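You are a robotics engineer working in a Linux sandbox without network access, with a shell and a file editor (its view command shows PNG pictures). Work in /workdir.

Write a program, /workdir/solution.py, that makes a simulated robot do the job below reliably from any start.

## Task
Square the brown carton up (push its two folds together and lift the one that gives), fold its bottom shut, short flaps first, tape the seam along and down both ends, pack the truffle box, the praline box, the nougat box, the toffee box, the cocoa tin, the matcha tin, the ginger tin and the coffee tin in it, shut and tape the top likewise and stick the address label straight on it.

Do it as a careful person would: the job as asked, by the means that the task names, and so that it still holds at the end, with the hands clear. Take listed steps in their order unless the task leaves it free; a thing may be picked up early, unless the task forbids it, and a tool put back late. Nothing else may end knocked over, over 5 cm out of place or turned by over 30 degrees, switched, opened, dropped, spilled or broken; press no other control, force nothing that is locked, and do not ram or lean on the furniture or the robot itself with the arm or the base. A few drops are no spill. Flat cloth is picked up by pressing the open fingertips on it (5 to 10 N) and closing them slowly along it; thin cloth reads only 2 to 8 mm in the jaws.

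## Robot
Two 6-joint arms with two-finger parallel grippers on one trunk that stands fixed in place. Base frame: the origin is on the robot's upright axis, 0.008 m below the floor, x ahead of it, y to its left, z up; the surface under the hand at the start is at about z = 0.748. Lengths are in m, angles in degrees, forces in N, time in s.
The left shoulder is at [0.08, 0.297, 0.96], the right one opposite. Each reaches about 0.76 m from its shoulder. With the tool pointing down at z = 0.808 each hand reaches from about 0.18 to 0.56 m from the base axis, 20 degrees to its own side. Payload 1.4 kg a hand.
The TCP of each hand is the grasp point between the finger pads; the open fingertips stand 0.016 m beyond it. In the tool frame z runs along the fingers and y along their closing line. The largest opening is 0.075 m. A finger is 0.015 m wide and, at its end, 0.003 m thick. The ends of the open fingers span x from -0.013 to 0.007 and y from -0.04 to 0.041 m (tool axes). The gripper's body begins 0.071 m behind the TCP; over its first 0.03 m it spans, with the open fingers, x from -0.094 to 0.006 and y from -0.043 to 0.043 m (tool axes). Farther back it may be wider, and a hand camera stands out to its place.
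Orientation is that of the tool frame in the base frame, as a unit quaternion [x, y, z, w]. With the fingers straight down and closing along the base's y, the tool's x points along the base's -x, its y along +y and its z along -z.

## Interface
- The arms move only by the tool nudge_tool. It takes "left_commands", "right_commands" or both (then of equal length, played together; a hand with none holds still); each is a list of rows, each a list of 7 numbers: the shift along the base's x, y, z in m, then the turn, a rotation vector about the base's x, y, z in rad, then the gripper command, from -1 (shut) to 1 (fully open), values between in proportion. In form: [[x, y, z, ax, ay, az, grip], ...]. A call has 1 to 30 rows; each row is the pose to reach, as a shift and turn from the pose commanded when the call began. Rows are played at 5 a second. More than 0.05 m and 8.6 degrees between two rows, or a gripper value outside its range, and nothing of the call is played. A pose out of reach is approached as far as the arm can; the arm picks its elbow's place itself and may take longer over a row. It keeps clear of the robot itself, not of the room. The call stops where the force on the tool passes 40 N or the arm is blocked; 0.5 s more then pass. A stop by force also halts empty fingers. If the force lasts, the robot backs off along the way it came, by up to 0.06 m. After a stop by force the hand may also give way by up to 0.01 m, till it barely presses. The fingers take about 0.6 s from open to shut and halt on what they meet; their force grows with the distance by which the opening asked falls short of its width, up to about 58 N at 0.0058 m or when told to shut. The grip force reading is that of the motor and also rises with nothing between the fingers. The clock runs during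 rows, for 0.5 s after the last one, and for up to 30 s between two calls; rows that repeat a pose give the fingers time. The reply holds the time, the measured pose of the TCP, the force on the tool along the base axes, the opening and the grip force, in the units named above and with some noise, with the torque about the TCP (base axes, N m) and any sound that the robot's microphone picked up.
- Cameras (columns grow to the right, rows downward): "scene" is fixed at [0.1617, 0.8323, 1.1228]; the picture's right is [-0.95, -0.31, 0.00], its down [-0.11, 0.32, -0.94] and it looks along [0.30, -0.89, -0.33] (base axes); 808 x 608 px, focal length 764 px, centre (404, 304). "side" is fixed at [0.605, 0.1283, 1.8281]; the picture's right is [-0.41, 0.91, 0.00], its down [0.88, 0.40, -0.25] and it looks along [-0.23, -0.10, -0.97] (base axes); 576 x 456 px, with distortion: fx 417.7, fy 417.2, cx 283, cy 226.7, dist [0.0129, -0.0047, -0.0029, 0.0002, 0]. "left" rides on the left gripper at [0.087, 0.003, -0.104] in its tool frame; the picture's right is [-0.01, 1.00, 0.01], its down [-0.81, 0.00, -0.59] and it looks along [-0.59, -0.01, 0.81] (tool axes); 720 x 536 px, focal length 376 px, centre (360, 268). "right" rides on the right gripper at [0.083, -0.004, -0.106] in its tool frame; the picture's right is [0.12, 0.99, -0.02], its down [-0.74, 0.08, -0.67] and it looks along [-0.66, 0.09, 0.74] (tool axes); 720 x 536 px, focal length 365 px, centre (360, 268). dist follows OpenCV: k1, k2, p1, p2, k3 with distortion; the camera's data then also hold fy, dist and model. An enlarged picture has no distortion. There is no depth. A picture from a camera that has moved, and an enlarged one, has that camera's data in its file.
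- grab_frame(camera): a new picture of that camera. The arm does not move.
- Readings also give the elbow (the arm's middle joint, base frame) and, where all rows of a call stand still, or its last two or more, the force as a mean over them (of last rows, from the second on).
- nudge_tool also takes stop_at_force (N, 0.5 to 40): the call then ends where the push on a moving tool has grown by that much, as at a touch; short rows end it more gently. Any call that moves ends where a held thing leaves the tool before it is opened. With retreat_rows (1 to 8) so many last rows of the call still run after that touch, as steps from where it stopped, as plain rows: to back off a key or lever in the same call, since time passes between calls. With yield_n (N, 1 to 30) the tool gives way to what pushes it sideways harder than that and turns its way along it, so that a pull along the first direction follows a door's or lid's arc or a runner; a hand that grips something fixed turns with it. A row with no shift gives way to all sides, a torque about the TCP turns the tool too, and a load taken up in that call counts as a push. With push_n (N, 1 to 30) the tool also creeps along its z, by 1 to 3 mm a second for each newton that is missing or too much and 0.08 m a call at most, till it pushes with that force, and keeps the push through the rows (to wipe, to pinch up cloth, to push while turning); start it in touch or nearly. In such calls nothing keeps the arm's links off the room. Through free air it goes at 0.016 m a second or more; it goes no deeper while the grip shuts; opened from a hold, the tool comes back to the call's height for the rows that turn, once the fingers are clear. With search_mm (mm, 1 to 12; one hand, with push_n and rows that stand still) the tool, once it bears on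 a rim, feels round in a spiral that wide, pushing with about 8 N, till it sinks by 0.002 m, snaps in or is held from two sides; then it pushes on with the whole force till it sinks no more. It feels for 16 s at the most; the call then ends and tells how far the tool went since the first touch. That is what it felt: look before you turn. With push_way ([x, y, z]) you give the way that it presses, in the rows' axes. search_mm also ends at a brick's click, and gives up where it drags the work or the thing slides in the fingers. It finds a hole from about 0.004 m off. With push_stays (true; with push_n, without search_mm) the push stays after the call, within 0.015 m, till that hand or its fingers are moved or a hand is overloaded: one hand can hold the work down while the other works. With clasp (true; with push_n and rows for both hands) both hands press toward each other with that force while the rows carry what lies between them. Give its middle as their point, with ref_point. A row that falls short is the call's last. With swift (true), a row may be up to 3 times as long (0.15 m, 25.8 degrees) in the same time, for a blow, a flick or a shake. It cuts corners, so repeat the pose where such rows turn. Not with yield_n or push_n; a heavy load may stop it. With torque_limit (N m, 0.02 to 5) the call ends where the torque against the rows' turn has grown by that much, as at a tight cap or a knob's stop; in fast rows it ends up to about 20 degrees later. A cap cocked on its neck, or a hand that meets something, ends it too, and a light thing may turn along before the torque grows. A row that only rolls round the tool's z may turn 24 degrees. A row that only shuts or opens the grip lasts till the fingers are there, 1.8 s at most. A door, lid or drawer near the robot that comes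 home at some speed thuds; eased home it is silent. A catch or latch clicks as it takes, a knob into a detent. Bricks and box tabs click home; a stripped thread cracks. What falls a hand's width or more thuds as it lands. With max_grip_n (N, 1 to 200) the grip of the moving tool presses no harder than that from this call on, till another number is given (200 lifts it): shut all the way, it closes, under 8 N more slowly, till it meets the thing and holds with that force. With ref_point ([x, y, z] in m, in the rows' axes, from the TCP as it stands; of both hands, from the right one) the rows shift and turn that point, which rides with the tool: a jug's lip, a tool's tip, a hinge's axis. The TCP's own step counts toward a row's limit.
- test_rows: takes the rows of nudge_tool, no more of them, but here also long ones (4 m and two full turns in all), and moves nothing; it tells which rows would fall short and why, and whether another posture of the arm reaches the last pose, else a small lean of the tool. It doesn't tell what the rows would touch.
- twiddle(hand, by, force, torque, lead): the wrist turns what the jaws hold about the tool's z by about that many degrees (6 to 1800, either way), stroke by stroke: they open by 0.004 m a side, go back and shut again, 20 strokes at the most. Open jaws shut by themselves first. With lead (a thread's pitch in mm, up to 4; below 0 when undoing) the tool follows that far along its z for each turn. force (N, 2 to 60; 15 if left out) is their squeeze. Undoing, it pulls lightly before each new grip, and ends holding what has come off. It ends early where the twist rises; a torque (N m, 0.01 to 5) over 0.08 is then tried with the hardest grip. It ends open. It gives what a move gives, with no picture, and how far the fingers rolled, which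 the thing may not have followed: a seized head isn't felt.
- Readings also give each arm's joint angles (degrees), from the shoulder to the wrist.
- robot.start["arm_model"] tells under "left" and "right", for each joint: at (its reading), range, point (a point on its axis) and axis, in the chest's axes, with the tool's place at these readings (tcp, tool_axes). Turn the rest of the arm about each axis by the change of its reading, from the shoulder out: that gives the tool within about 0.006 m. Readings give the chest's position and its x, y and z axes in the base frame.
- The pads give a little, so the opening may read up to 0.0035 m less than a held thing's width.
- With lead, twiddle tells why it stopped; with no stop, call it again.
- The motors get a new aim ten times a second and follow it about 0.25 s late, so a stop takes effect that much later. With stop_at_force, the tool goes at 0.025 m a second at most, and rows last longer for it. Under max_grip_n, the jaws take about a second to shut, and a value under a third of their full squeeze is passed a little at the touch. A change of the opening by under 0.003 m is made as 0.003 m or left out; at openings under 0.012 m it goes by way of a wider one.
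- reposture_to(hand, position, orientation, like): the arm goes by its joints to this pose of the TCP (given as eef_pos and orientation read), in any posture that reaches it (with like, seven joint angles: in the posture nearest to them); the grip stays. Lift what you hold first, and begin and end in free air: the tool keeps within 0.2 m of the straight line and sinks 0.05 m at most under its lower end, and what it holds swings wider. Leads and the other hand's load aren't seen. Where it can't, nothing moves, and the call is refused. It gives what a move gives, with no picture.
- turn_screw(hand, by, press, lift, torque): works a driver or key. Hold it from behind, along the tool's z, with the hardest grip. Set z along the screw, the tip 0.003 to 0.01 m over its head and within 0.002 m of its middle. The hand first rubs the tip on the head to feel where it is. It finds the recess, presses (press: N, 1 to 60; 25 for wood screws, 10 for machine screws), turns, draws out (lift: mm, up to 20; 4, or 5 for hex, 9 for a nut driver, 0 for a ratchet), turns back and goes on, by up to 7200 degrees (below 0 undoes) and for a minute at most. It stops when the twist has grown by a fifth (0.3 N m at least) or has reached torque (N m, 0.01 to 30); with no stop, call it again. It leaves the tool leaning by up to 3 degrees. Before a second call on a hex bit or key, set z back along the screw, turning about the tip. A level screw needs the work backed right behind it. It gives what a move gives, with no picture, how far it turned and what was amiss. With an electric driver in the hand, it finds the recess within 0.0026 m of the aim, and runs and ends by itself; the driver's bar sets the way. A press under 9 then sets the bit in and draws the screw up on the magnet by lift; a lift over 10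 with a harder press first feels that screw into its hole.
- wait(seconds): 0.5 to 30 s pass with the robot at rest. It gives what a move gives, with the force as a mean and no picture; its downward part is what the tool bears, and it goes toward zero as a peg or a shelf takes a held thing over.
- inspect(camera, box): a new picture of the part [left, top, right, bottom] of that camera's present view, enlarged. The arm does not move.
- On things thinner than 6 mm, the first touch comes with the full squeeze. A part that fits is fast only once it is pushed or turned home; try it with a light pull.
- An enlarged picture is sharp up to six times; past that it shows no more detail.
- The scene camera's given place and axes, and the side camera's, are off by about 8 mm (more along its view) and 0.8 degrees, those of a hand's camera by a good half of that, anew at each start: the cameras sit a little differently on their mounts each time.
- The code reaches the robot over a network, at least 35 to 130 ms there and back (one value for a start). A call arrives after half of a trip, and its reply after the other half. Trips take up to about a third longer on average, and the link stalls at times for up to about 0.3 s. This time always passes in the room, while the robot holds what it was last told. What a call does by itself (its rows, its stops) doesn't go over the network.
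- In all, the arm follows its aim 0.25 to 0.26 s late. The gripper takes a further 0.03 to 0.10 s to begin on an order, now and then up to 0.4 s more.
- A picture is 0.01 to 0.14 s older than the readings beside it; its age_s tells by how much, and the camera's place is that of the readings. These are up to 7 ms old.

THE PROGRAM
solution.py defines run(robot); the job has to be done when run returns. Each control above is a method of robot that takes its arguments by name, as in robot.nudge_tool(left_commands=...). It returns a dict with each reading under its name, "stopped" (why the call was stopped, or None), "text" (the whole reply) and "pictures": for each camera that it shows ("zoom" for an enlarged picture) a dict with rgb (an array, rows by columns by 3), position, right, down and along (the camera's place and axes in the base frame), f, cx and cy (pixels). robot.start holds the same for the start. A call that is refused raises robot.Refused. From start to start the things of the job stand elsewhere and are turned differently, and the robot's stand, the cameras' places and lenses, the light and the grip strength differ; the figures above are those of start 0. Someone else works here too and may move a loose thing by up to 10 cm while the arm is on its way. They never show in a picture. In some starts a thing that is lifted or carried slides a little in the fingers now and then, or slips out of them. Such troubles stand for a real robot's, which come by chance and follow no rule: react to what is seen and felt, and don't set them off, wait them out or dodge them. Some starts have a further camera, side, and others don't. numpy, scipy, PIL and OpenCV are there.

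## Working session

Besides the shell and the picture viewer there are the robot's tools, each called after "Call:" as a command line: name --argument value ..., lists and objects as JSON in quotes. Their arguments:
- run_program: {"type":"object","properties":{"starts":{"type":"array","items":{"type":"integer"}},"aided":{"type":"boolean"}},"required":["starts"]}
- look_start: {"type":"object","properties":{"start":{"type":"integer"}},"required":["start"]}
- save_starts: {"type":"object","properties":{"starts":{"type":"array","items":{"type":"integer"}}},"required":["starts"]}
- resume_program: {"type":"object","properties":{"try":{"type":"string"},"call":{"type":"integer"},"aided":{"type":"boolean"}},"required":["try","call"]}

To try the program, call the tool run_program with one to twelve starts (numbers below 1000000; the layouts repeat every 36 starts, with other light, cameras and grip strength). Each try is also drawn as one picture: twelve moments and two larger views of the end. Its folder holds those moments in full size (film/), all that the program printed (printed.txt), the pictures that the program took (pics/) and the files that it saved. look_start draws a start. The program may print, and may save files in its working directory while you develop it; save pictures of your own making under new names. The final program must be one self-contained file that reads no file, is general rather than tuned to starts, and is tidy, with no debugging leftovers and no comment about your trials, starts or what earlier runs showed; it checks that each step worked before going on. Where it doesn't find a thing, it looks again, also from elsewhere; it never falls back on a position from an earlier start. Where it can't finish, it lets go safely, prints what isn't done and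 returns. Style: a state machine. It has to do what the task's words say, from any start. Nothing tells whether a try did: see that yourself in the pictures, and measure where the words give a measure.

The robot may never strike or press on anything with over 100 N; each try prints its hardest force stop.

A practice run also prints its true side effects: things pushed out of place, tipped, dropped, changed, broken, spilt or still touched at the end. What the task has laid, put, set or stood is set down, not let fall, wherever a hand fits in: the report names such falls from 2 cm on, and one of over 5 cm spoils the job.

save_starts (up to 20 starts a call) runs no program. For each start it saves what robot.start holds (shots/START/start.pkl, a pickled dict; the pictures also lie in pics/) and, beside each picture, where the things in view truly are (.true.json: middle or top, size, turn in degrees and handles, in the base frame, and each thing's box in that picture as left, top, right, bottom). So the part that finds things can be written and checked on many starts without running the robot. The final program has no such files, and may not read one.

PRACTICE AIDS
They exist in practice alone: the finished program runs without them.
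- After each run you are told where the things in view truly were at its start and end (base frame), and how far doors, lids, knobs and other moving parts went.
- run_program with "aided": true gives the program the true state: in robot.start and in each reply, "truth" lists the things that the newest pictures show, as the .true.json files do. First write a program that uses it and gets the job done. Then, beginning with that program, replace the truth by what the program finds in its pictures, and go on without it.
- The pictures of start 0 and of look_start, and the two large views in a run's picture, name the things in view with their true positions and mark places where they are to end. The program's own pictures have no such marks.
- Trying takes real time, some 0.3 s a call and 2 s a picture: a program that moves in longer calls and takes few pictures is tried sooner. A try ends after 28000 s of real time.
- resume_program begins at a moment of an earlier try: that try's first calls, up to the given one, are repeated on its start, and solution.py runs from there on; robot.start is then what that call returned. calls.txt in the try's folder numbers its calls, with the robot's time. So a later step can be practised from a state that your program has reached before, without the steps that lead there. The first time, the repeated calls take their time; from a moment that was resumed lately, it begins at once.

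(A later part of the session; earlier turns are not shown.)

```bash
cd /workdir; cat src/3_see.py src/4_things.py src/5_carton.py
```

```text
# ---------------------------------------------------------------- pictures

def chroma(rgb):
    logs = np.log(rgb + 6)
    return np.stack([logs[..., 0] - logs[..., 1], logs[..., 2] - logs[..., 1]], -1)


def sample(image, pixels):
    rows = pixels.reshape(len(pixels), -1, 2).astype(np.float32)
    return cv2.remap(image, rows, None, cv2.INTER_LINEAR, borderMode=cv2.BORDER_REPLICATE).reshape(pixels.shape[:-1] + image.shape[2:])


class Colour:
    """Ranges of hue (degrees), of strength (0 to 1) and of lightness (the table's is 1)."""

    def __init__(self, hue=None, strength=(-1, 2), light=(-1, 9)):
        self.hue, self.strength, self.light = hue, strength, light

    def likeness(self, rgb):
        """1 for this colour, -1 for another, 0 where it is too dark to tell."""
        hue, strength, light = np.moveaxis(cv2.cvtColor(rgb.reshape(len(rgb), -1, 3), cv2.COLOR_RGB2HSV).reshape(rgb.shape), -1, 0)
        alike = np.minimum(np.minimum(strength - self.strength[0], self.strength[1] - strength) / .06,
                           np.minimum(light - self.light[0], self.light[1] - light) / .06)
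        if self.hue is None:
            return np.clip(alike, -1, 1)
        alike = np.minimum(alike, ((self.hue[1] - self.hue[0]) / 2 - np.abs(wrap(hue - sum(self.hue) / 2))) / 4)
        return np.clip(alike, -1, 1) * np.clip((light - .15) / .15, np.where(alike > 0, .4, 0), 1).astype(np.float32)


BROWN, RED, AMBER = Colour((20, 52), (.22, 2)), Colour((-8, 16), (.55, 2)), Colour((24, 44), (.58, 2))
NAVY, DARK = Colour((195, 235), (.12, 2), (-1, .8)), Colour(light=(-1, .55))
WHITE, CREAM = Colour(None, (-1, .15), (1.1, 9)), Colour(None, (-1, .3), (1.1, 9))


class View:
    """A picture, balanced on the grey table, and its camera (x right, y down, z along)."""
    COARSE = 6

    def __init__(self, data, arms, arm=None):
        rgb, self.f, self.centre = np.asarray(data['rgb'], np.uint8), data['f'], vec(data['cx'], data['cy']) - .5
        if data.get('dist') is not None:
            K, plain = (np.array([[self.f, 0, self.centre[0]], [0, fy, self.centre[1]], [0, 0, 1]]) for fy in (data['fy'], self.f))
            rgb = cv2.undistort(rgb, K, np.array(data['dist']), None, plain)
        self.rgb, self.size = cv2.GaussianBlur(rgb, (0, 0), .7), vec(*rgb.shape[1::-1])
        self.given = self.pose = Pose(data['position'], frame(data['along'], vec(*data['right'])))
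        self.arm, self.doubt = arm, np.repeat([.0015, .004], 3)
        if arm:
            self.read_q, self.mount = arm.read_q, arm.read_pose.inv() @ self.given
            self.pose = arm.camera(self.read_q, self.mount)
        self.gain, self.covered = self.balance(), self.cover(arms)

    def balance(self):
        few = self.rgb[::self.COARSE, ::self.COARSE].reshape(-1, 3).astype(np.float32)
        few = few[(few.max(1) < 250) & (few.max(1) > .5 * np.percentile(few.max(1), 85))]
        tints, grey, white = chroma(few), np.zeros(2), 170
        for width in (.25, .12, .06, .04):
            near = np.linalg.norm(tints - grey, axis=1) < width
            if near.sum() > 150:
                grey, white = np.median(tints[near], 0), np.median(few[near, 1])
        return (np.exp([-grey[0], 0, -grey[1]]) / white).astype(np.float32)

    def lattice(self):
        return np.stack(np.meshgrid(*(np.arange(0, n, self.COARSE) for n in self.size)), -1)

    def cover(self, arms):
        """A coarse picture of how far along each ray an arm is met."""
        rays = self.rays(self.lattice()).astype(np.float32)
        rays /= np.linalg.norm(rays, axis=2, keepdims=True)
        covered = np.full(rays.shape[:2], 9, np.float32)
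        for arm in arms:
            centres, radii = arm.chain.balls(arm.q, arm.hand())
            for centre, radius in zip(centres[0] - self.pose.p, radii + (.002 if arm is self.arm else .006)):
                far = norm(centre)
                if centre @ self.pose.R[:, 2] > .04 and far > radius:
                    np.minimum(covered, far, covered, where=rays @ centre.astype(np.float32) > math.sqrt(far ** 2 - radius ** 2))
        return covered

    def project(self, points, pose=None):
        pose = pose or self.pose
        q = (points - pose.p) @ pose.R
        return q[..., :2] / np.maximum(q[..., 2:], .002) * self.f + self.centre

    def rays(self, pixels, pose=None):
        flat_rays = (pixels - self.centre) / self.f
        return np.concatenate([flat_rays, np.ones_like(flat_rays[..., :1])], -1) @ (pose or self.pose).R.T

    def shows(self, points, pixels):
        """Which points lie in the picture with no arm before them."""
        inside = ((pixels >= 3) & (pixels <= self.size - 4)).all(-1)
        column, row = np.moveaxis(np.rint(np.where(inside[..., None], pixels, 0) / self.COARSE - .1).astype(int), -1, 0)
        return inside & (self.covered[row, column] > np.linalg.norm(points - self.pose.p, axis=-1))

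    def colours(self, pixels):
        return sample(self.rgb, pixels) * self.gain


# ---------------------------------------------------------------- seeking things on the table

CELL = .005
CELLS = np.moveaxis(np.mgrid[20:220, -180:160, :1][..., 0], 0, -1) * CELL


def votes(views, colour, height):
    """A map of the table: how much the pictures agree on this colour at this height."""
    points, total, count = CELLS + Z * height, 0, .5
    for view in views:
        pixels = view.project(points)
        seen = view.shows(points, pixels)
        total, count = total + colour.likeness(view.colours(pixels)) * seen, count + seen
    return (total / count).astype(np.float32)


def seek(probes, yaws, allowed=True):
    """The place, turn and score at which probes (a map, points, a weight) add up to most."""
    best = (None, 0, -np.inf)
    for yaw in yaws:
        score = 0
        for table, points, weight in probes:
            cells = np.rint(np.asarray(points)[:, :2] @ rot(Z, yaw)[:2, :2].T / CELL).astype(int)
            n = np.abs(cells).max()
            kernel = np.zeros((2 * n + 1, 2 * n + 1), np.float32)
            np.add.at(kernel, tuple(cells.T + n), weight / len(cells))
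            score = score + cv2.filter2D(table, -1, kernel, borderType=cv2.BORDER_CONSTANT)
        score = np.where(allowed, score, -9)
        cell = np.unravel_index(score.argmax(), score.shape)
        if score[cell] > best[2]:
            best = (CELLS[cell], yaw, float(score[cell]))
    return best


def oblong(x0, x1, y0, y1):
    return np.array([(x0, y0), (x1, y0), (x1, y1), (x0, y1)])


def disc(x, y, radius, n=20):
    return np.array([(x + radius * cos(a), y + radius * sin(a)) for a in np.arange(n) * 360 / n])


def line(a, b):
    return np.linspace(a, b, int(math.dist(a, b) / CELL) + 1, endpoint=False)


def border(outline):
    """Points along an outline."""
    return np.vstack([line(a, b) for a, b in zip(outline, np.roll(outline, -1, 0))])


def filled(outline):
    """Points all over a convex outline."""
    middle = outline.mean(0)
    return np.vstack([border(middle + (outline - middle) * s) for s in (.2, .4, .6, .8, 1)])


# ---------------------------------------------------------------- fitting shapes to pictures

class Solid:
    """A prism: a convex outline (anticlockwise in the pose's xy) between two heights. A fluted one has a cut edge on top."""

    def __init__(self, pose, outline, low, high, colour=None, fluted=False):
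        self.n, self.colour, self.fluted = len(outline), colour, fluted
        corners = np.empty((2, self.n, 3))
        corners[..., :2], corners[0, :, 2], corners[1, :, 2] = outline, low, high
        self.corners, self.up = pose @ corners.reshape(-1, 3), pose.R[:, 2]

    @cached_property
    def faces(self):
        """Outward normals and offsets of the sides, then of the bottom and the top."""
        low = self.corners[:self.n]
        normals = np.cross(np.roll(low, -1, 0) - low, self.up)
        normals = np.vstack([normals / np.linalg.norm(normals, axis=1)[:, None], -self.up, self.up])
        return normals, (normals * np.vstack([low, low[0], self.corners[self.n]])).sum(1)

    def rim(self, eye):
        """Pairs of corners between a face that the eye sees and one that it doesn't."""
        normals, offsets = self.faces
        seen, n = normals @ eye > offsets, self.n
        pairs = [(i, i + n) for i in range(n) if seen[i] != seen[i - 1]]
        return pairs + [(i + k * n, (i + 1) % n + k * n) for k in (0, 1) for i in range(n) if seen[i] != seen[n + k]]

    def met(self, eye, rays):
        """How far along each ray it is met (infinite for a miss)."""
        normals, offsets = self.faces
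        slope = rays @ normals.T
        t = (offsets - normals @ eye) / np.where(np.abs(slope) < 1e-9, 1e-9, slope)
        enter, leave = np.where(slope < 0, t, 0).max(-1), np.where(slope < 0, np.inf, t).min(-1)
        return np.where(enter < leave, enter, np.inf)


class Marks:
    """Points on the outlines and cut edges of solids, as far as a camera sees them."""

    def __init__(self, solids, view, pose, step):
        self.solids, self.view = solids, view
        corners, first, lines = np.vstack([s.corners for s in solids]), 0, []
        for k, solid in enumerate(solids):
            if solid.colour:
                lines += [(first + i, first + i, first + j, first + j, k, 0) for i, j in solid.rim(pose.p)]
            if solid.fluted and unit(pose.p - solid.corners[4]) @ solid.up > .2:
                lines.append((first + 4, first + 5, first + 6, first + 7, k, 1))
            first += len(solid.corners)
        lines = np.array(lines, int).reshape(-1, 6)
        p, q = corners[lines[:, :2]].mean(1), corners[lines[:, 2:4]].mean(1)
        length = np.linalg.norm(q - p, axis=1)
        counts = np.clip(length * view.f / np.linalg.norm((p + q) / 2 - pose.p, axis=1) / step + .5, 0, 40).astype(int)
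        line = np.repeat(np.arange(len(lines)), counts)
        share = (np.arange(len(line)) - (np.cumsum(counts) - counts)[line] + .5) / counts[line]
        self.ends, self.weights = lines[line, :4], np.column_stack([1 - share, 1 - share, share, share]) / 2
        points, owners, fluted = self.points(corners), lines[line, 4], lines[line, 5] > 0
        pixels, depth = view.project(points, pose), (points - pose.p) @ pose.R[:, 2]
        along = view.project(points + ((q - p) / length[:, None])[line] * .001, pose) - pixels
        normals = along[:, ::-1] * (1, -1) / (np.linalg.norm(along, axis=1)[:, None] + 1e-9)
        inward = view.project(np.array([s.corners.mean(0) for s in solids])[owners] * .02 + points * .98, pose)
        normals *= np.where(((pixels - inward) * normals).sum(1) < 0, -1, 1)[:, None]
        keep, rays = view.shows(points, pixels), view.rays(np.stack([pixels, pixels + normals * 1.2]), pose)
        for solid in solids:
            straight, beside = solid.met(pose.p, rays)
            alike = np.array([s.colour is solid.colour for s in solids])[owners]
            keep &= (straight > depth - .003) & (np.isinf(beside) | ~alike | fluted)
        self.ends, self.weights, self.pixels, self.normals, self.owners, self.fluted, self.depth = (
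            k[keep] for k in (self.ends, self.weights, pixels, normals, owners, fluted, depth))

    def points(self, corners):
        return (corners[self.ends] * self.weights[..., None]).sum(1)

    def offsets(self, reach):
        """How far along each normal the picture has that edge, and how plainly (0 to 1)."""
        view, fluted, span = self.view, self.fluted, int(np.clip(reach / 2, 3, 8))
        steps = np.arange(-reach - span - 1, reach + span + 2)
        lines = self.pixels[:, None] + self.normals[:, None] * steps[:, None]
        rgb, response = view.colours(lines), np.zeros(lines.shape[:2], np.float32)
        kernel = np.sign(np.arange(span, -span - 1, -1.))[None] / (2 * span)
        for colour in {self.solids[k].colour for k in set(self.owners[~fluted])}:
            mine = np.array([s.colour is colour for s in self.solids])[self.owners] & ~fluted
            response[mine] = cv2.filter2D(colour.likeness(rgb[mine]), -1, kernel) * 2 - .7
        if fluted.any():
            across = self.normals[fluted, None, None, ::-1] * (1, -1) * view.f / self.depth[fluted, None, None, None]
            band = view.colours(lines[fluted][:, :, None] + across * np.linspace(-.006, .006, 13)[:, None])
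            light = band.max(-1)
            ripple = np.abs(np.diff(light, axis=2)).mean(2) / (light.mean(2) + .1) * (BROWN.likeness(band.mean(2)) > -.2)
            response[fluted] = np.tanh(cv2.GaussianBlur(ripple, (0, 1), 1.5) * 6) * 1.3 - .3
        i = (response - .3 * (steps / reach) ** 2 - 9 * (np.abs(steps) > reach)).argmax(1)
        rows, near = np.arange(len(i))[:, None], np.clip(i[:, None] + np.arange(-2, 3), 1, len(steps) - 2)
        slope = np.linalg.norm(np.diff(rgb, axis=1), axis=2)
        peak = np.where(fluted[:, None], response[rows, near], (slope[:, 1:] + slope[:, :-1])[rows, near - 1])
        peak = (peak - peak.min(1)[:, None]) ** 2 + 1e-9
        return (steps[near] * peak).sum(1) / peak.sum(1), np.clip(response[rows[:, 0], i] * 1.5, 0, 1)


class Fit:
    """Adjusts a shape's numbers, and each camera within its doubt, until the shape's edges lie on the pictures'."""

    def __init__(self, shape, guess, doubt, views, reaches=(28, 18, 12, 8, 5, 4, 3), step=9, cameras=None):
        n, cameras = len(guess), cameras or (lambda x: [view.pose for view in views])
        start, doubt = np.r_[guess, np.zeros(6 * len(views))], np.concatenate([doubt] + [v.doubt for v in views])
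        x = start.copy()
        for reach in reaches:
            solids, poses = shape(x[:n]), cameras(x[:n])
            corners = np.vstack([s.corners for s in solids])
            varied = [(np.vstack([s.corners for s in shape(y)]), cameras(y)) for y in x[:n] + np.diag(doubt[:n]) * .01]
            J, miss, trust, self.found = [np.zeros((0, len(x)))], [[]], [[]], []
            for k, view in enumerate(views):
                own = slice(n + 6 * k, n + 6 * k + 6)
                slip = twist(x[own])
                marks = Marks(solids, view, poses[k] @ slip, step)
                if not len(marks.pixels):
                    continue
                offset, plain = marks.offsets(reach)
                points, rows = marks.points(corners), np.zeros((len(offset), len(x)))
                shifted = [view.project(marks.points(c), p[k] @ slip) for c, p in varied]
                shifted += [view.project(points, poses[k] @ twist(y)) for y in x[own] + np.diag(view.doubt) * .01]
                rows[:, np.r_[:n, own]] = (((np.array(shifted) - marks.pixels) * marks.normals).sum(2) * 100).T
                J, miss, trust = J + [rows], miss + [offset], trust + [plain]
                self.found.append((marks, offset, plain))
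            J, miss, trust = np.vstack(J), np.concatenate(miss), np.concatenate(trust)
            change = np.zeros(len(x))
            for width in reach * np.array([1, .6, .4, .3, .25, .25]):
                weighed = J.T * (trust / (1 + ((miss - J @ change) / width) ** 2) ** 2 / (1 + width) ** 2 / 3)
                change = np.linalg.solve(weighed @ J + np.eye(len(x)), weighed @ miss + (start - x) / doubt)
            x += change * doubt
        agree = trust * (np.abs(miss - J @ change) < 1.5)
        self.x, self.count, self.share = x[:n], float(agree.sum()), float(agree.sum() / max(len(agree), 1))
        self.solids = shape(self.x)
        self.cameras = {view: pose @ twist(slip) for view, pose, slip in zip(views, cameras(self.x), x[n:].reshape(-1, 6))}

    def overlap(self, colour):
        """1 if the shape has this colour all over and nothing right beside it has, else less by the share that differs."""
        wrong, area = 0, 0
        for view, pose in self.cameras.items():
            pixels = view.lattice()[::2, ::2]
            rays = view.rays(pixels, pose)
            far = np.min([solid.met(pose.p, rays) for solid in self.solids], 0) * np.linalg.norm(rays, axis=2)
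            seen, inside, alike = view.covered[::2, ::2] > np.minimum(far, 2), np.isfinite(far), colour.likeness(view.colours(pixels))
            beside = (cv2.dilate(inside.astype(np.uint8), np.ones((7, 7))) > 0) & ~inside
            wrong, area = wrong + (seen & (inside & (alike < -.5) | beside & (alike > .6))).sum(), area + (seen & inside).sum()
        return (area - wrong) / (area + 5)


# ---------------------------------------------------------------- the things on the table

class Table:
    """The table top, with its frame at the near left corner."""
    WIDTH = 1.275

    def __init__(self, views, height):
        dark, w = votes(views, DARK, height), self.WIDTH
        edges = [np.vstack([line((-d, 0), (-d, -w)), line((0, d), (.25, d)), line((0, -w - d), (.25, -w - d))]) for d in (.01, -.01)]
        place, yaw, self.score = seek([(dark, edges[0], 1), (dark, edges[1], -1)], range(-15, 16))
        self.z, self.pose = height, flat(place + Z * height, yaw)

    def inside(self, points):
        """How far points lie within the edges."""
        x, y, _ = np.moveaxis(self.pose.inv() @ points, -1, 0)
        return np.minimum(x, np.minimum(-y, y + self.WIDTH))

    def blocks(self, sunk=0):
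        return [Block(self.pose @ Pose((.4, -self.WIDTH / 2, -.1 - sunk)), (.41, self.WIDTH / 2 + .01, .1))]


class Thing:
    """Something that stands upright, with its frame at its foot."""
    SURE, TURN = .65, 4

    def __init__(self, name):
        self.name, self.pose = name, None

    def find(self, views, height, allowed):
        """Seek it all over the allowed part of the table."""
        place, yaw, score = seek(self.probes(lambda colour, z: votes(views, colour, height + z)), self.YAWS, allowed)
        return score > self.SURE and self.refine(views, flat(place + Z * height, yaw))

    def refine(self, views, guess):
        """Measure it near a guess. Tells whether it is there."""
        fit = Fit(lambda x: self.solids(flat(x[:3], x[3])), [*guess.p, guess.yaw], (.01, .01, .0015, self.TURN), views, step=6)
        there = fit.share > .33 and fit.count > 12
        if there:
            self.pose = flat(fit.x[:3], fit.x[3])
        return there

    def balls(self, pose):
        return np.column_stack([pose @ self.BALLS[:, :3], self.BALLS[:, 3]])


class Good(Thing):
    """A box or tin to be packed."""
    HEIGHT, WEIGHT, WIDTHS, BALANCE, BALLS = .0365, .4, (.036, .068), vec(0, 0, .018), np.array([(0, 0, .018, .028)])

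    def __init__(self, name, colour):
        super().__init__(name)
        self.colour, self.packed = colour, False


class Box(Good):
    YAWS, TURN, SURE = range(0, 90, 10), 15, .5
    OUTLINE = oblong(-.023, .023, -.023, .023)

    def probes(self, votes_at):
        top = votes_at(self.colour, self.HEIGHT - .004)
        return [(votes_at(self.colour, .015), filled(self.OUTLINE * .7), .7), (top, border(self.OUTLINE * .8), .5),
                (top, border(self.OUTLINE * 1.35), -.5), (top, disc(0, 0, .05), -.3)]

    def solids(self, pose):
        return [Solid(pose, self.OUTLINE, 0, .036, self.colour)]

    def blocks(self):
        return [Block(self.pose + Z * .018, (.023, .023, .018))]


class Tin(Good):
    YAWS, TURN = (0,), .01

    def probes(self, votes_at):
        lid, body = votes_at(CREAM, self.HEIGHT), votes_at(self.colour, self.HEIGHT - .007)
        return [(lid, filled(disc(0, 0, .012)), .6), (lid, disc(0, 0, .028), -.4), (body, disc(0, 0, .021), .7),
                (votes_at(self.colour, .012), disc(0, 0, .01), .3), (body, disc(0, 0, .045), -.7)]

    def solids(self, pose):
        return [Solid(pose, disc(0, 0, .0233), 0, .037, self.colour), Solid(pose, disc(0, 0, .018, 16), .037, .0372, CREAM)]

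    def blocks(self):
        return [Block(flat(self.pose.p + Z * .0185, yaw), (.0215, .0125, .0185)) for yaw in (0, 60, 120)]


def all_goods():
    return [Box('truffle box', Colour((148, 188), (.33, 2))), Box('praline box', Colour((200, 235), (.4, 2))),
            Box('nougat box', Colour((315, 357), (.3, .8))), Box('toffee box', Colour((16, 37), (.6, 2))),
            Tin('cocoa tin', RED), Tin('matcha tin', Colour((62, 105), (.38, 2))),
            Tin('ginger tin', Colour((32, 54), (.55, 2))), Tin('coffee tin', Colour(light=(-1, .36)))]


class Gun(Thing):
    """The tape gun, lying on its side: x runs from the handle to the nose."""
    YAWS, WIDTHS = range(-180, 180, 5), (.012, .03)
    ROLLER, ROLLER_RADIUS, BALANCE, WEIGHT = vec(.1422, -.052, .03), .0115, vec(.015, 0, .029), 4.4
    HANDLE, ROLL, HUB = oblong(-.153, -.024, -.0272, -.0078), disc(.036, .0095, .0537, 28), disc(.036, .0095, .0373, 24)
    BALLS = np.array([(*p, .029, .028) for p in disc(.038, .009, .028, 8)]
                     + [(.1422, -.052, z, .0115) for z in (.012, .029, .044)]
                     + [(x, y, z, r) for x, y, r in ((.122, -.036, .012), (.1, -.04, .014)) for z in (.014, .041)]
                     + [(x, -.0175, .027, .014) for x in np.linspace(-.141, -.03, 6)])

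    def probes(self, votes_at):
        red, amber, handle = votes_at(RED, .052), votes_at(AMBER, .045), votes_at(RED, .03)
        return [(red, filled(disc(.036, .0095, .03)), .5), (amber, disc(.036, .0095, .047), .5),
                (handle, line((-.145, -.0175), (-.03, -.0175)), .7)]

    def solids(self, pose):
        return [Solid(pose, self.ROLL, .003, .052, AMBER), Solid(pose, self.HUB, .052, .0525, RED),
                Solid(pose, self.HANDLE, .0125, .043, RED), Solid(pose, oblong(.08, .154, -.064, -.02), 0, .056)]

    def blocks(self):
        return [Block(self.pose @ flat((.036, .0095, .027), yaw), (.05, .029, .027)) for yaw in (0, 60, 120)] + [
            Block(self.pose @ Pose((.118, -.04, .027)), (.036, .024, .027)),
            Block(self.pose @ Pose((-.085, -.0175, .022)), (.069, .011, .022))]


class Feeder(Thing):
    """The label feeder. Its frame lies under the middle of the label, x away from the label's free end."""
    YAWS, HEIGHT = range(-180, 180, 5), .075

    def probes(self, votes_at):
        white, navy = votes_at(WHITE, self.HEIGHT), votes_at(NAVY, self.HEIGHT - .005)
        rim = [line((0, .047), (.075, .047)), line((.075, .047), (.075, -.047)), line((.075, -.047), (0, -.047))]
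        return [(white, filled(oblong(-.045, .025, -.028, .028)), .6), (white, border(oblong(-.06, .04, -.042, .042)), -.4),
                (navy, np.vstack(rim), .6)]

    def solids(self, pose):
        return Label('').solids(pose + Z * self.HEIGHT) + [Solid(pose, oblong(-.025, .092, -.06, .06), 0, self.HEIGHT - .002, DARK)]

    def blocks(self):
        return [Block(self.pose @ Pose((.033, 0, .037)), (.059, .06, .037))]


class Label(Thing):
    """The address label. Its balls are the room that it takes as it hangs from the jaws."""
    WEIGHT, WIDTHS, BALANCE, TURN = 0, (-1, .005), vec(0, 0, 0), 8
    BALLS = np.array([(x, y, z, .014) for x, z in ((0, -.005), (.035, -.02)) for y in (-.02, .02)])

    def solids(self, pose):
        return [Solid(pose, oblong(-.05, .031, -.0325, .0325), 0, .0003, WHITE)]


class Card(Thing):
    """The instruction card that leans behind the work, with its frame in the middle of its lower edge."""
    YAWS, SURE = range(-40, 41, 2), .5

    def probes(self, votes_at):
        cream = votes_at(CREAM, 0)
        ends = [line((.01, side * .235), (.01, side * .26)) for side in (1, -1)]
        return [(cream, filled(oblong(.01, .04, -.21, .21)), 1), (cream, line((-.012, -.22), (-.012, .22)), -.5),
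                (cream, np.vstack(ends), -.3)]

    def solids(self, pose):
        return [Solid(pose @ Pose(R=rot(Y, -60)), oblong(0, .3, -.21, .21), 0, .001, CREAM)]

    def blocks(self):
        return [Block(self.pose @ Pose(R=rot(Y, -60)) @ Pose((.15, 0, -.08)), (.155, .215, .082))]


# ---------------------------------------------------------------- the carton

LONG, SHORT, WALL, FLAP, BOARD, SLOT = .23, .16, .101, .08, .0035, .0043
ENDS, SIDES = ('right', 'left'), ('front', 'back')


class Carton:
    """The carton. Its frame lies amid the hinges of the open end, z out of that end, x toward the right wall."""

    def __init__(self, pose=Pose(), corner=90, closed=False, folds=None):
        self.pose, self.corner, self.closed = pose, corner, closed
        self.folds = dict.fromkeys(ENDS + SIDES, 0) | (folds or {})
        self.depth = WALL + (BOARD if closed else FLAP)

    def changed(self, pose=None, corner=None, **folds):
        return Carton(pose or self.pose, corner or self.corner, self.closed, self.folds | folds)

    def placed(self, foot, yaw, lying=False):
        """On the table with the middle of its walls over a point: open end up, or lying on its front wall."""
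        if not lying:
            return self.changed(flat(foot + Z * self.depth, yaw))
        R = rot(Z, yaw) @ rot(X, 90)
        return self.changed(Pose(foot + Z * (BOARD + SHORT / 2 * sin(self.corner)) + R[:, 2] * WALL / 2, R))

    def facing(self, yaw):
        """The same standing carton, with its walls named so that its frame is turned about this far."""
        if abs(wrap(self.pose.yaw - yaw)) < 90:
            return self
        return self.changed(self.pose @ flat((0, 0, 0), 180), **dict(zip(ENDS[::-1] + SIDES[::-1], self.folds.values())))

    @property
    def lying(self):
        return self.pose.R[2, 2] < .7

    @property
    def middle(self):
        return self.pose @ vec(0, 0, -WALL / 2)

    @property
    def foot(self):
        return vec(*self.middle[:2], self.points()[:, 2].min())

    def points(self):
        """Points all over the room that it takes."""
        u, v, w = np.mgrid[-.5:.5:8j, -.5:.5:6j, -self.depth:FLAP * cos(min(self.folds.values())):8j].reshape(3, -1)
        return self.pose @ np.column_stack([u * (LONG + 2 * BOARD) + v * SHORT * cos(self.corner),
                                            v * (SHORT * sin(self.corner) + 2 * BOARD), w])

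    def hinge(self, side):
        """Frame on the middle of a flap's hinge, x out of the wall, and half the hinge's length."""
        across, sign = heading(self.corner), 1 if side in ('right', 'back') else -1
        if side in SIDES:
            return self.pose @ flat(sign * across * SHORT / 2, sign * 90), LONG / 2
        return self.pose @ flat(vec(sign * LONG / 2, 0, -BOARD), self.corner - sign * 90), SHORT / 2

    def flap(self, side, fold):
        """Frame on the middle of the hinge: z toward the flap's free edge, x out of its outer face."""
        return self.hinge(side)[0] @ Pose(R=rot(Y, -fold))

    def blocks(self, without=()):
        blocks = []
        for side, fold in self.folds.items():
            hinge, half = self.hinge(side)
            blocks.append(Block(hinge @ Pose((BOARD / 2, 0, -self.depth / 2)), (BOARD / 2, half, self.depth / 2)))
            if side not in without:
                blocks.append(Block(self.flap(side, fold) @ Pose((BOARD / 2, 0, FLAP / 2)), (BOARD / 2, half, FLAP / 2)))
        return blocks

    def solids(self):
        solids = []
        for side, fold in self.folds.items():
            hinge, half = self.hinge(side)
            height, sheet = WALL - 2 * BOARD * (side in ENDS), oblong(0, BOARD, SLOT - half, half - SLOT)
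            far = hinge @ Pose((0, 0, -height), rot(X, 180) @ rot(Y, -90 * self.closed))
            solids += [Solid(hinge, oblong(0, BOARD, -half, half), -height, 0, BROWN),
                       Solid(hinge @ Pose(R=rot(Y, -fold)), sheet, 0, FLAP, BROWN, fold < 75),
                       Solid(far, sheet, 0, FLAP, BROWN, not self.closed)]
        return solids
```

```bash
cd /workdir; cat src/6_plans.py src/7_cell.py
```

```text
# ---------------------------------------------------------------- choosing how a hand does a step

def attitudes(step, steepest=90):
    """Tool axes that point down or lean up to so far, with every roll."""
    return np.array([rot(heading(toward), lean) @ DOWN @ rot(Z, roll) for lean in range(0, steepest + 1, step)
                     for toward in np.linspace(0, 360, max(1, round(360 / step * sin(lean))), endpoint=False)
                     for roll in range(0, 360, step)])


DOWN, NOWHERE = frame(-Z, -X), np.zeros((0, 4))
ATTITUDES = attitudes(15)
PAD = vec(-.003, 0, .006)
FINGER_TIP = np.array([(x, y, .016) for x in (-.013, .007) for y in (-.0023, .0023)])


def touch(point, R, way, force=0):
    """The shut fingertips bear on a point, with the corner or edge that is foremost along a way."""
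    ahead = FINGER_TIP @ (way @ R)
    at = FINGER_TIP[ahead > ahead.max() - 1e-4].mean(0)
    return Aim(tip_at(point, R, at), way * force, None, at)


def ease(gap):
    """1 for a gap that is ample, 0 for one that is too tight."""
    return np.minimum(gap / .015 + .3, 1)


class Step:
    """One hand's way through a step. Its merit is 1 at best, and 0 or less where it can't be done."""

    def __init__(self, merit=-1., arm=None, aims=(), hand=None):
        self.merit, self.arm, self.aims, self.hand = merit, arm, aims, hand

    @cached_property
    def balls(self):
        return self.arm.balls(np.array([self.arm.solve(aim.pose)[0] for aim in self.aims]), self.hand)

    @property
    def swept(self):
        """Centres and radii of all the room that the arm needs on the way."""
        centres, radii = self.balls
        return centres.reshape(1, -1, 3), np.tile(radii, len(centres))


class Plan:
    """All the ways (a cost and aims each) in which a hand could do a step, in a frame that is placed later."""

    def __init__(self, ways, opening=0, near=(), load=None):
        costs, self.ways = zip(*ways)
        self.P, self.R = (np.array([[getattr(aim.pose, part) for aim in way] for way in self.ways]) for part in 'pR')
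        self.hand, self.near = hand_balls(opening), near
        room = np.ones(len(costs))
        for block in near:
            centres = self.P[:, :, None] + self.hand[:, :3] @ self.R.swapaxes(2, 3)
            room = np.minimum(room, ease((block.distance(centres) - self.hand[:, 3])[..., 8:].min((1, 2))))
        self.kept = np.flatnonzero(room > 0)
        self.P, self.R, self.room, self.worth = (k[self.kept] for k in (self.P, self.R, room, np.exp(-np.array(costs))))
        self.hand = self.hand if load is None else np.vstack([self.hand, load])

    def best(self, arm, frames, blocks, other=None, least=0.):
        """The best way for an arm, with the plan's frame in one place or in one for each aim."""
        frames = frames if isinstance(frames, list) else [frames] * self.P.shape[1]
        p, R = np.array([f.p for f in frames]), np.array([f.R for f in frames])
        Q, margin = arm.chain.solve_all(((R @ self.P[..., None])[..., 0] + p).reshape(-1, 3), (R @ self.R).reshape(-1, 3, 3))
        Q, bound = Q.reshape(-1, len(frames), 6), np.minimum(margin.reshape(-1, len(frames)).min(1) / 16, self.room)
        order, space, chosen = np.argsort(-bound * self.worth), Space(arm.chain, self.hand, blocks, other), None
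        for start in range(0, len(order), 12):
            some = order[start:start + 12]
            if bound[some[0]] * self.worth[some[0]] <= least:
                break
            gaps = space.gaps(Q[some].reshape(-1, 6)).reshape(len(some), -1).min(1)
            centres, radii = arm.chain.balls(Q[some].reshape(-1, 6), NOWHERE)
            centres = (centres.reshape(len(some), len(frames), -1, 3) - p[:, None]) @ R
            for block in self.near:
                gaps = np.minimum(gaps, (block.distance(centres) - radii).min((1, 2)))
            merits = np.minimum(bound[some], ease(gaps)) * self.worth[some]
            if merits.max() > least:
                least, chosen = float(merits.max()), self.ways[self.kept[some[merits.argmax()]]]
        return Step(least, arm, [aim.within(f) for aim, f in zip(chosen, frames)], self.hand) if chosen else Step()


def finest(steps):
    return max(steps, key=lambda step: step.merit)


def pick_best(choices, merit, enough=1.):
    """Of (worth, choice) pairs, the choice for which worth times merit(choice, least) is most, or None."""
    best, chosen = 0, None
    for worth, choice in sorted(choices, key=lambda pair: -pair[0]):
        if worth * enough <= best * 1.05:
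            break
        value = worth * min(merit(choice, best / worth), enough)
        if value > best:
            best, chosen = value, choice
    return chosen


# ---------------------------------------------------------------- the ways of each step

OPENING = ((9, 18), (18, 15), (30, 9), (45, 6), (60, 4), (75, 3), (90, 2.5))
BENDING = (90, 100, 110, 120, 130, 138)


@cache
def squaring_plan(side, off, start):
    """The frame lies on the table under the left fold, x toward the right one.

    The aims: over the table, beside the fold, at it, through the corner angles of OPENING, then those of BENDING.
    The left fingertips bear on the lower board of their fold, the right fingers' flank on the upper board of theirs.
    """
    angles = [start] + [max(a, start) for a, _ in OPENING]

    def way(turn, tilt):
        def tip(x, z, lean, force, down=0):
            return touch(vec(x, off, z), rot(X, tilt) @ rot(Y, -side * lean) @ frame(-Z, turn * Y), -Z).exerting((side * force, 0, -down))

        forces = np.interp(angles, *zip(*OPENING))
        if side > 0:
            opening = [tip(-BOARD * sin(a), .001, np.interp(a, (30, 75), (24, 34)), force, force / 6) for a, force in zip(angles, forces)]
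            bending = [tip(-.007, .05, 40, 0)] + [tip(-.006, .05, 58, a / 35) for a in BENDING]
        else:
            opening = [tip(LONG + .001 + SHORT * cos(a) + BOARD * sin(a), max(SHORT * sin(a) - .004 - a / 9000, .003), 7, force)
                       for a, force in zip(angles, forces)]
            bending = [tip(LONG + (.007 - .05 * cos(a)) / sin(a) + .14 * cos(a), .14 * sin(a), 24, a / 35) for a in (90, *BENDING)]
        beside = opening[0].exerting() + -X * side * .016
        return [beside + Z * .02, beside, *opening, *bending]

    return Plan((abs(tilt) / 25, way(turn, tilt)) for turn in (1, -1) for tilt in range(-30, 31, 10))


@cache
def sliding_plan(side, corner, lying, closed, *folds):
    """The frame lies on the table under the carton's middle: the fingertips bear on one end of it, low if it lies."""
    carton = Carton(Pose(), corner, closed, dict(zip(ENDS + SIDES, folds))).placed(vec(0, 0, 0), 0, lying)
    end, inward = X * (-side * (LONG / 2 + BOARD) - lying * cos(corner) * SHORT / 2), X * side
    if lying:
        touches = [(abs(tilt) / 40 + lean / 200, touch(end + Z * .0045, rot(X, tilt) @ rot(Y, -side * lean) @ frame(-Z, turn * Y), -Z))
                   for turn, tilt, lean in product((1, -1), range(-30, 31, 10), range(25, 66, 10))]
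    else:
        touches = [(cost, touch(end + Z * (carton.depth - .028), R, inward)) for cost, R in clasping(side, .05)]
    return Plan(((cost, [aim + (Z * .02 - inward * .025), aim + inward * -.015, aim + inward * .004] + [aim.exerting(inward * 5)] * 5)
                 for cost, aim in touches), 0, carton.blocks())


def clasping(side, least=.3):
    """Costs and tool axes with which one corner of the fingertips bears on an end wall."""
    return [(.4 - min(abs(R[0, 0]), .3) - .1 * R[0, 2] * side, R) for R in ATTITUDES if R[0, 2] * side > least]


@cache
def pinch_plan(side, corner, leads):
    """In the carton's frame: the jaws come over a flap's free edge, then hold it, bent outward by each of the leads."""
    carton = Carton(corner=corner)
    hinge, half = carton.hinge(side)

    def way(turn, slant, off, share):
        poses = [hinge @ Pose((BOARD / 2, off, .057), rot(Y, lead * share) @ rot(X, slant) @ frame(-Z, turn * Y)) for lead in leads]
        return [Aim(pose) for pose in [poses[0].back(.05 / cos(slant) ** .5), *poses]]

    ways = ((abs(slant) / 400 + abs(off) * 3 + abs(share - 1) / 5, way(turn, slant, off, share)) for turn, slant, off, share in product(
        (1, -1), range(-60, 61, 12), np.linspace(-.4, .4, 5) * half, (.5, 1, 1.4) if any(leads) else (1,)))
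    return Plan(ways, .04, carton.blocks([side]) + [Block(hinge @ Pose((BOARD / 2, 0, .03)), (0, half, .03))])


@cache
def edge_plan(side, start=0):
    """In the carton's frame: the fingertips lie across a flap's free edge and press it down along its arc."""
    carton = Carton(folds=dict.fromkeys(ENDS, 95 * (side in SIDES)) | {'front': 45 * (side == 'back')})
    hinge, half = carton.hinge(side)
    force, lowest = (9, -.045) if side in ENDS else (13, .003)
    arc = [(rot(Y, -a) @ vec(BOARD * min(.5 + a / 60, 1), 0, FLAP) + X * .008 * (a / 52) ** 2, np.interp(a, (25, 52), (force, 4)))
           for a in [start] + [a for a in (6, 13, 22, 32, 42, 52) if a > start + 4]]
    points = [(arc[0][0] + Z * .014, 0), *arc, *((vec(-.056, 0, z), 4) for z in np.linspace(.03, lowest, 5 if side in ENDS else 3))]
    ways = ((abs(lean) / 300 + abs(off) * 2 + abs(skew) / 120,
             [Aim(tip_at(p + Y * off, rot(Z, skew) @ rot(X, lean) @ frame(-Z, turn * X)), -Z * f).within(hinge) for p, f in points])
            for turn, lean, skew, off in product((1, -1)[:1 + (side in SIDES)], range(-40, 41, 10), range(-30, 31, 15), np.linspace(-.5, .5, 5) * half))
    return Plan(ways, 0, carton.blocks([side]))


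@cache
def squeeze_plan(side):
    """In the carton's frame: the open jaws come down astride an end wall and its bent flap, and close on both."""
    carton = Carton(folds=dict.fromkeys(ENDS, 70))
    points = ((-.012, .05, 0), (-.012, 0, 3), (-.012, -.03, 3), (-.003, -.03, 0))

    def way(turn, lean, tilt, off):
        R = rot(X, lean) @ rot(Y, tilt) @ frame(-Z, turn * Y)
        return [Aim(tip_at(vec(x, off, z), R), -Z * f).within(carton.hinge(side)[0]) for x, z, f in points]

    return Plan(((abs(k[1]) / 200 + abs(k[2]) / 70 + abs(k[3]) * 2, way(*k)) for k in product(
        (1, -1), range(-40, 41, 10), (-10, 0, 10), (-.04, -.02, 0, .02, .04))), Arm.FULL, carton.blocks([side]))


@cache
def shutting_plan():
    """In the carton's frame: the open hand comes down astride the seam's left end and holds both long flaps shut."""
    def way(lean):
        R = rot(Y, lean) @ DOWN
        return [touch(vec(-.08, 0, BOARD + z), R, -Z).exerting(-Z * force, opening) for z, force, opening in (
            (.075, 0, .075), (.04, 2, .075), (.02, 6, .075), (.01, 8, .06), (0, 10, .05), (0, 14, .05))]

    return Plan(((abs(lean + 10) / 200, way(lean)) for lean in range(-50, 31, 10)), Arm.FULL, Carton(folds=SHUT).blocks(SIDES))


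SHUT = dict.fromkeys(ENDS + SIDES, 90)
STEADY = ((-.04, .06), (0, .06), (.04, .06))


@cache
def dab_plan(*points):
    """In the carton's frame: the shut fingertips come down on one of these points of its top."""
    return Plan(((.7 * (1 + R[2, 2]) + abs(R[2, 0]) * .2, [touch(vec(*p, BOARD), R, -Z)]) for p in points for R in attitudes(15, 60)),
                0, Carton(folds=SHUT).blocks())


def gun_grip(reverse):
    """The tool on the gun's handle; reversed, its camera is on the side of the roll."""
    return Pose((-.045 if reverse else -.065, -.0175, .026), frame(sin(20) * X - cos(20) * Z, X if reverse else -X))


@cache
def gun_plan(reverse):
    return Plan([(0, [Aim(gun_grip(reverse) + Z * .06), Aim(gun_grip(reverse))])], .045)


@cache
def nudging_plan(far):
    """In the gun's frame: the fingertips come down behind the roll and push it ahead."""
    return Plan((1 + R[2, 2] + abs(R[0, 0]) / 4, [touch(vec(x, .016, z), R, X) for x, z in ((-.035, .08), (-.035, .03), (far - .018, .03))])
                for R in attitudes(15, 30) if R[0, 2] > .1 and abs(R[0, 0]) < .5)


def rolling(grip, x, z, pitch, force=(0, 0, 0)):
    """In the carton's frame: the gun's roller on the line of the seam, the gun pitched about it."""
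    R = rot(Y, pitch + 90) @ rot(X, 90)
    return Aim(tip_at(vec(x, 0, z), R, Gun.ROLLER) @ grip, force, None, grip.inv() @ Gun.ROLLER)


AT_WALL, ON_TOP = LONG / 2 + BOARD + Gun.ROLLER_RADIUS, BOARD + Gun.ROLLER_RADIUS
TAPING = ((AT_WALL + .03, -.053, 10), (AT_WALL, -.053, 10), (AT_WALL, .01, 10), (.06, ON_TOP, 0), (0, ON_TOP, -10),
          (-.05, ON_TOP, -25), (-.1, ON_TOP, -52), (-AT_WALL, .005, -55), (-AT_WALL, -.073, -55), (-AT_WALL - .03, -.073, -34))


@cache
def taping_plan(first=0):
    grip = gun_grip(True)
    return Plan([(0, [rolling(grip, *k) for k in TAPING[first:]])], .02, load=Gun('').balls(grip.inv()))


PIVOT = vec(0, -.0575, -.0225)


@cache
def pivot_plan(side):
    """The frame lies amid the two fingertips that hold the carton by its end walls."""
    wall = -X * side * (LONG / 2 + BOARD)
    return Plan(((cost, [touch(wall, R, X * side)] * 7) for cost, R in clasping(side)), 0, [Block(Pose(), (LONG / 2 + BOARD, .2, .2))])


OFF_MIDDLE = .005


def good_grip(tilt, short=0.):
    """The tool on a good, tilted about the jaws' closing line. Tilted far, it takes the rim, to keep its camera off the table."""
    below = np.interp(tilt, (20, 30, 45, 53, 57, 59), (.007, .011, .011, .005, -.001, -.005))
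    return tip_at(vec(-short, 0, Good.HEIGHT - below), rot(Y, -tilt) @ DOWN, PAD)


@cache
def picking_plan(square, tilt, short=0., askew=False):
    """In a good's frame: from above to the grip. A box is taken by its faces, unless that may be askew."""
    grip = good_grip(tilt, short)
    yaws = range(0, 360, 90 if square and not askew else 10)
    return Plan(((square * abs(wrap(yaw, 90)) / 25, [Aim(pose).within(flat((0, 0, 0), yaw)) for pose in (grip.back(.02) + Z * .035, grip)])
                 for yaw in yaws), .066)


@cache
def packing_plan(tilt, x, y, z, square):
    """In the carton's frame: a good goes down between the flaps to its place, in five aims.

    Then the hand rises off it, and by a box it comes down again, on the side of the carton's middle.
    """
    def way(yaw, cant, entry):
        grip = flat((0, 0, 0), yaw) @ good_grip(tilt, OFF_MIDDLE)
        above, there = Pose((x, y / 2 + entry / 1200, FLAP + .02), rot(X, entry)), Pose((x, y, z + .025 * abs(sin(cant))), rot(X, cant))
        after = [(0, .026), (-1.75 * y, .026), (-1.75 * y, .005), (-y, .005)][:4 if square else 1]
        return [Aim(above.toward(there, s) @ grip) for s in (0, .25, .5, .75, 1)] + [Aim(there @ grip + vec(0, *k)) for k in after]

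    yaws = (0, 180) if square else (-20, -10, 0, 10, 20, 160, 170, 180, 190, 200)
    return Plan(((abs(cant) / 30 + abs(entry) / 200 + abs(wrap(yaw, 180)) / 100, way(yaw, cant, entry))
                 for yaw, cant, entry in product(yaws, (-8, -4, 0, 4, 8), range(-30, 31, 10))), .056, Carton(closed=True).blocks())


def label_grip(skew, turn, dip, cant):
    """The tool on the label's free end, in the label's frame. The jaws come askew, and bend that end up."""
    return Pose((-.037, 0, 0), rot(X, cant) @ rot(Y, dip)) @ tip_at(-X * .008 * abs(sin(skew)), frame(heading(skew), turn * heading(skew + 90)))


@cache
def label_plan(skew, turn, laying):
    """In the label's frame. To take it, the jaws come before its free end, onto it, and up.

    To lay it, its far end touches first and the jaws come down on an arc about that. The last three aims draw them away.
    """
    def way(dip, cant):
        arc = [.085 * vec(1 - cos(a), 0, sin(a)) for a in np.linspace(dip + 10, dip / 3, 5)]
        shifts = (arc[0] + Z * .015, *arc, *(arc[-1] + vec(*k) for k in ((-.012, 0, 0), (-.025, 0, .01), (-.025, 0, .04)))) if laying else (
            -X * .035, X * 0, Z * .02, vec(-.01, 0, .05), vec(-.04, 0, .08))
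        return [Aim(label_grip(skew, turn, dip, cant) + shift) for shift in shifts]

    return Plan(((dip / 120 + abs(cant) / 60, way(dip, cant)) for dip, cant in product(range(12, 65 if laying else 45, 4), range(-16, 17, 8))),
                .012 if laying else .03)


# ---------------------------------------------------------------- knowing where things are

TABLE_ABOUT = .745


def check(condition, trouble):
    if not condition:
        raise Trouble(trouble)


def spread(Q, first, count):
    """So many postures that differ most from each other, in a short order."""
    chosen = [first]
    for _ in range(count):
        chosen.append(Q[np.min([np.linalg.norm((Q - q) * (1, 1, 1, 1, 1.3, .6), axis=1) for q in chosen], 0).argmax()])
    order = [chosen.pop(0)]
    while chosen:
        order.append(chosen.pop(int(np.argmin([np.abs(q - order[-1]).max() for q in chosen]))))
    return order[1:]


def raised(arm, yaw, lean=0, out=.27, z=1.):
    """A pose well above the table, at a bearing from the arm's base."""
    return Pose(vec(*arm.chain.base[:2], z) + heading(yaw) * out, rot(Z, yaw) @ rot(Y, -lean) @ DOWN)


class Cell(Rig):
    """The robot, with what it has seen of the things around it."""

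    def __init__(self, robot):
        super().__init__(robot, robot.start['arm_model'])
        self.goods, self.gun, self.feeder, self.card = all_goods(), Gun('tape gun'), Feeder('label feeder'), Card('card')
        self.table, self.carton, self.likely, self.views, self.scene_error = None, None, [], [], Pose()
        self.mounts = {arm: View(robot.start['pictures'][arm.name], [], arm).mount for arm in self.arms}

    def loose(self):
        """The things that stand on the table and may be put elsewhere."""
        things = [good for good in self.goods if not good.packed] + [self.gun]
        return [thing for thing in things if thing.pose and thing not in (self.left.held, self.right.held)]

    def fixed(self):
        return [block for thing in (self.table, self.feeder, self.card) if thing.pose for block in thing.blocks()]

    def blocks(self, *without):
        return self.fixed() + [block for thing in self.loose() + [self.carton] if thing not in without for block in thing.blocks()]

    def look(self, arm=None):
        """A new picture from a hand's camera, or from the scene camera."""
        camera = arm.name if arm else 'scene'
        view = View(self.call('grab_frame', camera=camera)['pictures'][camera], self.arms, arm)
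        if not arm:
            view.pose = view.given @ self.scene_error
        return view

    def viewpoints(self, arm, target, distances, blocks, steep=.5):
        """Postures in which the hand's camera sees a point over its fingers."""
        mount = self.mounts[arm]
        sight = mount.R @ unit(vec(0, -.25, 1))
        R = ATTITUDES[(ATTITUDES @ sight)[:, 2] < -steep]
        P = np.vstack([target - R @ (mount.p + sight * distance) for distance in distances])
        Q, margin = arm.chain.solve_all(P, np.tile(R, (len(distances), 1, 1)))
        Q = Q[margin > 10]
        Q = Q[self.space(arm, blocks, Arm.FULL, False).gaps(Q) > .018] if len(Q) else Q
        check(len(Q), f'the {arm.name} hand finds no place to look from')
        return Q

    def overview(self):
        """Pictures of the whole table."""
        views, low = [], [Block(Pose((.6, 0, TABLE_ABOUT)), (.45, .9, .11))]
        for how in [(yaw, 0, .3, 1.) for yaw in (35, 0, -35)] + [(yaw, 15, .32, 1.08) for yaw in (-30, -5, 25)]:
            self.travel({arm: raised(arm, *how) for arm in self.arms}, low, Arm.FULL)
            views += [self.look(arm) for arm in self.arms]
        return views + [self.look()], low

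    def calibrate(self):
        """Find the flat carton, look at it from many postures and work out the errors of arms and cameras from that."""
        views, low = self.overview()
        brown, sheet = votes(views, BROWN, TABLE_ABOUT), oblong(-1, 1, -1, 1) * (LONG + SHORT, WALL + 2 * FLAP) / 2
        place, yaw, score = seek([(brown, filled(sheet * .95), 1), (brown, border(sheet * 1.12), -.5)], range(-150, -29, 3))
        check(score > .5, 'the flat carton is not in sight')
        low += [Block(Pose((place[0] + .37, 0, .9)), (.2, .6, .17)), Block(Pose((.5, 0, 1)), (.5, .015, .5))]
        tours = [spread(self.viewpoints(arm, place + vec(0, arm.side * .06, TABLE_ABOUT), (.26, .31, .36), low, .55), arm.q, 8)
                 for arm in self.arms]
        for postures in zip(*tours):
            self.travel({arm: arm.chain.pose(q) for arm, q in zip(self.arms, postures)}, low[:2])
            views += [self.look(arm) for arm in self.arms]

        def cameras(x):
            errors = dict(zip(self.arms, x[4:34].reshape(2, -1)))
            return [v.arm.camera(v.read_q, v.mount, errors[v.arm]) if v.arm else v.given @ twist(x[34:]) for v in views]

        flat_carton, doubt = Carton(corner=2), np.r_[np.radians([1, .7, .7, 2, 2, 3]), np.repeat([.007, .004, .007], 3)]
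        fit = Fit(lambda x: flat_carton.placed(x[:3], x[3], True).solids(), np.r_[place[:2], TABLE_ABOUT, yaw, np.zeros(36)],
                  np.r_[.03, .03, .015, 5, doubt, doubt, .006, .006, [.012] * 4], views, (45, 30, 18, 10, 6, 4, 3), 16, cameras)
        check(fit.share > .5, 'the pictures of the flat carton do not agree')
        for arm, errors in zip(self.arms, fit.x[4:34].reshape(2, -1)):
            arm.calibrate(errors)
        for view, pose in zip(views, cameras(fit.x)):
            view.pose = pose
        self.scene_error, self.carton = twist(fit.x[34:]), flat_carton.placed(fit.x[:3], fit.x[3], True)
        self.table = Table(views, fit.x[2])
        return views

    def find(self, thing, views):
        allowed = self.table.inside(CELLS) > -.03
        for other in self.loose():
            if other is not thing and isinstance(thing, Good):
                allowed &= np.min([block.distance(CELLS + Z * (self.table.z + .02)) for block in other.blocks()], 0) > .012
        return thing.find(views, self.table.z, allowed)

    def search(self, thing, arm, around):
        """Look for a thing from several sides."""
        views = []
        for q in spread(self.viewpoints(arm, around, (.32, .4), self.blocks()), arm.q, 4):
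            self.move(arm, arm.chain.pose(q), Arm.FULL)
            views += [self.look(arm)] + [self.look()] * (not views)
            if len(views) > 2 and self.find(thing, views):
                return
        raise Trouble(f'the {thing.name} is not to be found')

    def confirm(self, thing, arm):
        """Measure a thing from the hand that is about to take it. Returns how it lies against where it was thought to."""
        thought = thing.pose
        if not thing.refine([self.look(arm)], thought):
            self.search(thing, arm, thought.p)
            raise Moved(f'the {thing.name} was not where it had been')
        if norm(thing.pose.p - thought.p) > .015 or angle(thing.pose.R, thought.R) > 12:
            raise Moved(f'the {thing.name} has shifted')
        return thing.pose @ thought.inv()

    def fit_carton(self, views, guess):
        """How well the pictures bear out a carton near a guess (over 1 where they do), that carton and the cameras' places."""
        def carton(x):
            return guess.changed(None, x[4], **dict(zip(guess.folds, x[5:]))).placed(x[:3], x[3], guess.lying)

        fit = Fit(lambda x: carton(x).solids(), [*guess.middle[:2], self.table.z, guess.pose.yaw, guess.corner, *guess.folds.values()],
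                  [.02, .02, .002, 8, .01 if guess.closed else 12, 6, 6, 6, 6], views, (36, 24, 16, 10, 6, 4, 3))
        return fit.overlap(BROWN) + .4 * fit.share, carton(fit.x), fit.cameras

    def seek_carton(self, views):
        """Guesses of the carton anywhere on the table, standing or lying."""
        carton, guesses = self.carton, []
        for lying, corner in ((False, 90), (True, 90)) if carton.closed else ((False, 75), (True, 75), (True, 35), (True, 3)):
            model = carton.changed(None, corner).placed(vec(0, 0, 0), 0, lying)
            high = model.points().max(0)
            brown, outline = votes(views, BROWN, self.table.z + high[2] * .6), oblong(-1, 1, -1, 1) * high[:2]
            for yaws in np.arange(-180, 0, 6).reshape(3, -1):
                place, yaw, _ = seek([(brown, filled(outline * .85), 1), (brown, border(outline * 1.2), -.5)], yaws,
                                     self.table.inside(CELLS) > 0)
                guesses.append(model.placed(place + Z * self.table.z, carton.pose.yaw + wrap(yaw - carton.pose.yaw, 180), lying))
        return guesses

    def see_carton(self, *others):
        """Look at the carton from both sides and measure it, beginning at the thought state and at other likely ones."""
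        target, arms = self.carton.points().mean(0), [arm for arm in self.arms if not arm.held]
        blocks = self.blocks() + [Block(Pose((.5, np.clip(target[1], -.08, .08), 1)), (.5, .03, .5))]
        for outward, enough in ((-5, 1.04), (20, 1)):
            goals = {}
            for arm in arms:
                Q, usual = self.viewpoints(arm, target, (.36, .42), blocks), arm.solve(raised(arm, arm.side * outward, 20, .3, 1.1))[0]
                goals[arm] = arm.chain.pose(Q[np.linalg.norm((Q - usual) * (2, 1, 1, 1, 1, .5), axis=1).argmin()])
            self.travel(goals, self.blocks(), Arm.FULL)
            *_, scene = views = [self.look(arm) for arm in arms] + [self.look()]
            scene.doubt = scene.doubt * (1 + len(arms))
            fits = [self.fit_carton(views, guess) for guess in (self.carton, *others)]
            if max(fit[0] for fit in fits) < 1.13:
                fits += [self.fit_carton(views, guess) for guess in self.seek_carton(views)]
                fits.append(self.fit_carton(views, max(fits, key=lambda fit: fit[0])[1]))
            quality, carton, cameras = max(fits, key=lambda fit: fit[0])
            if quality > enough:
                self.carton, self.views, self.scene_error = carton, views, scene.given.inv() @ cameras[scene]
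                scene.pose = cameras[scene]
                return carton
        raise Trouble('the carton is not to be made out')

    def confirm_carton(self, within=.014):
        """With the hands where they are, make sure that the carton has stayed in its place. Returns it as it is seen."""
        quality, carton, _ = self.fit_carton([self.look(arm) for arm in self.arms if arm.held is not self.gun] + [self.look()], self.carton)
        if quality < .97 or np.abs(carton.points() - self.carton.points())[:, :2].max() > within:
            raise Moved('the carton has shifted')
        return carton.placed(vec(*carton.foot[:2], self.table.z), carton.pose.yaw, carton.lying)

    def move(self, arm, pose, opening=None, swept=None):
        """Bring one hand to a pose. The other one makes way if it is idle."""
        other, goals = self.other(arm), {arm: pose}
        swept = swept or arm.balls(arm.solve(pose)[0], arm.hand(opening))
        if not other.busy and gap_between(swept, other.balls())[0] < .02:
            goals[other] = raised(other, other.side * 35)
        self.travel(goals, self.blocks(), {arm: opening})

    def approach(self, *steps, opening=None):
        """Bring hands to where their steps begin."""
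        if len(steps) == 1:
            self.move(steps[0].arm, steps[0].aims[0].pose, opening, steps[0].swept)
        else:
            self.travel({step.arm: step.aims[0].pose for step in steps}, self.blocks(), opening)
        self.settle(*(step.arm for step in steps))
```

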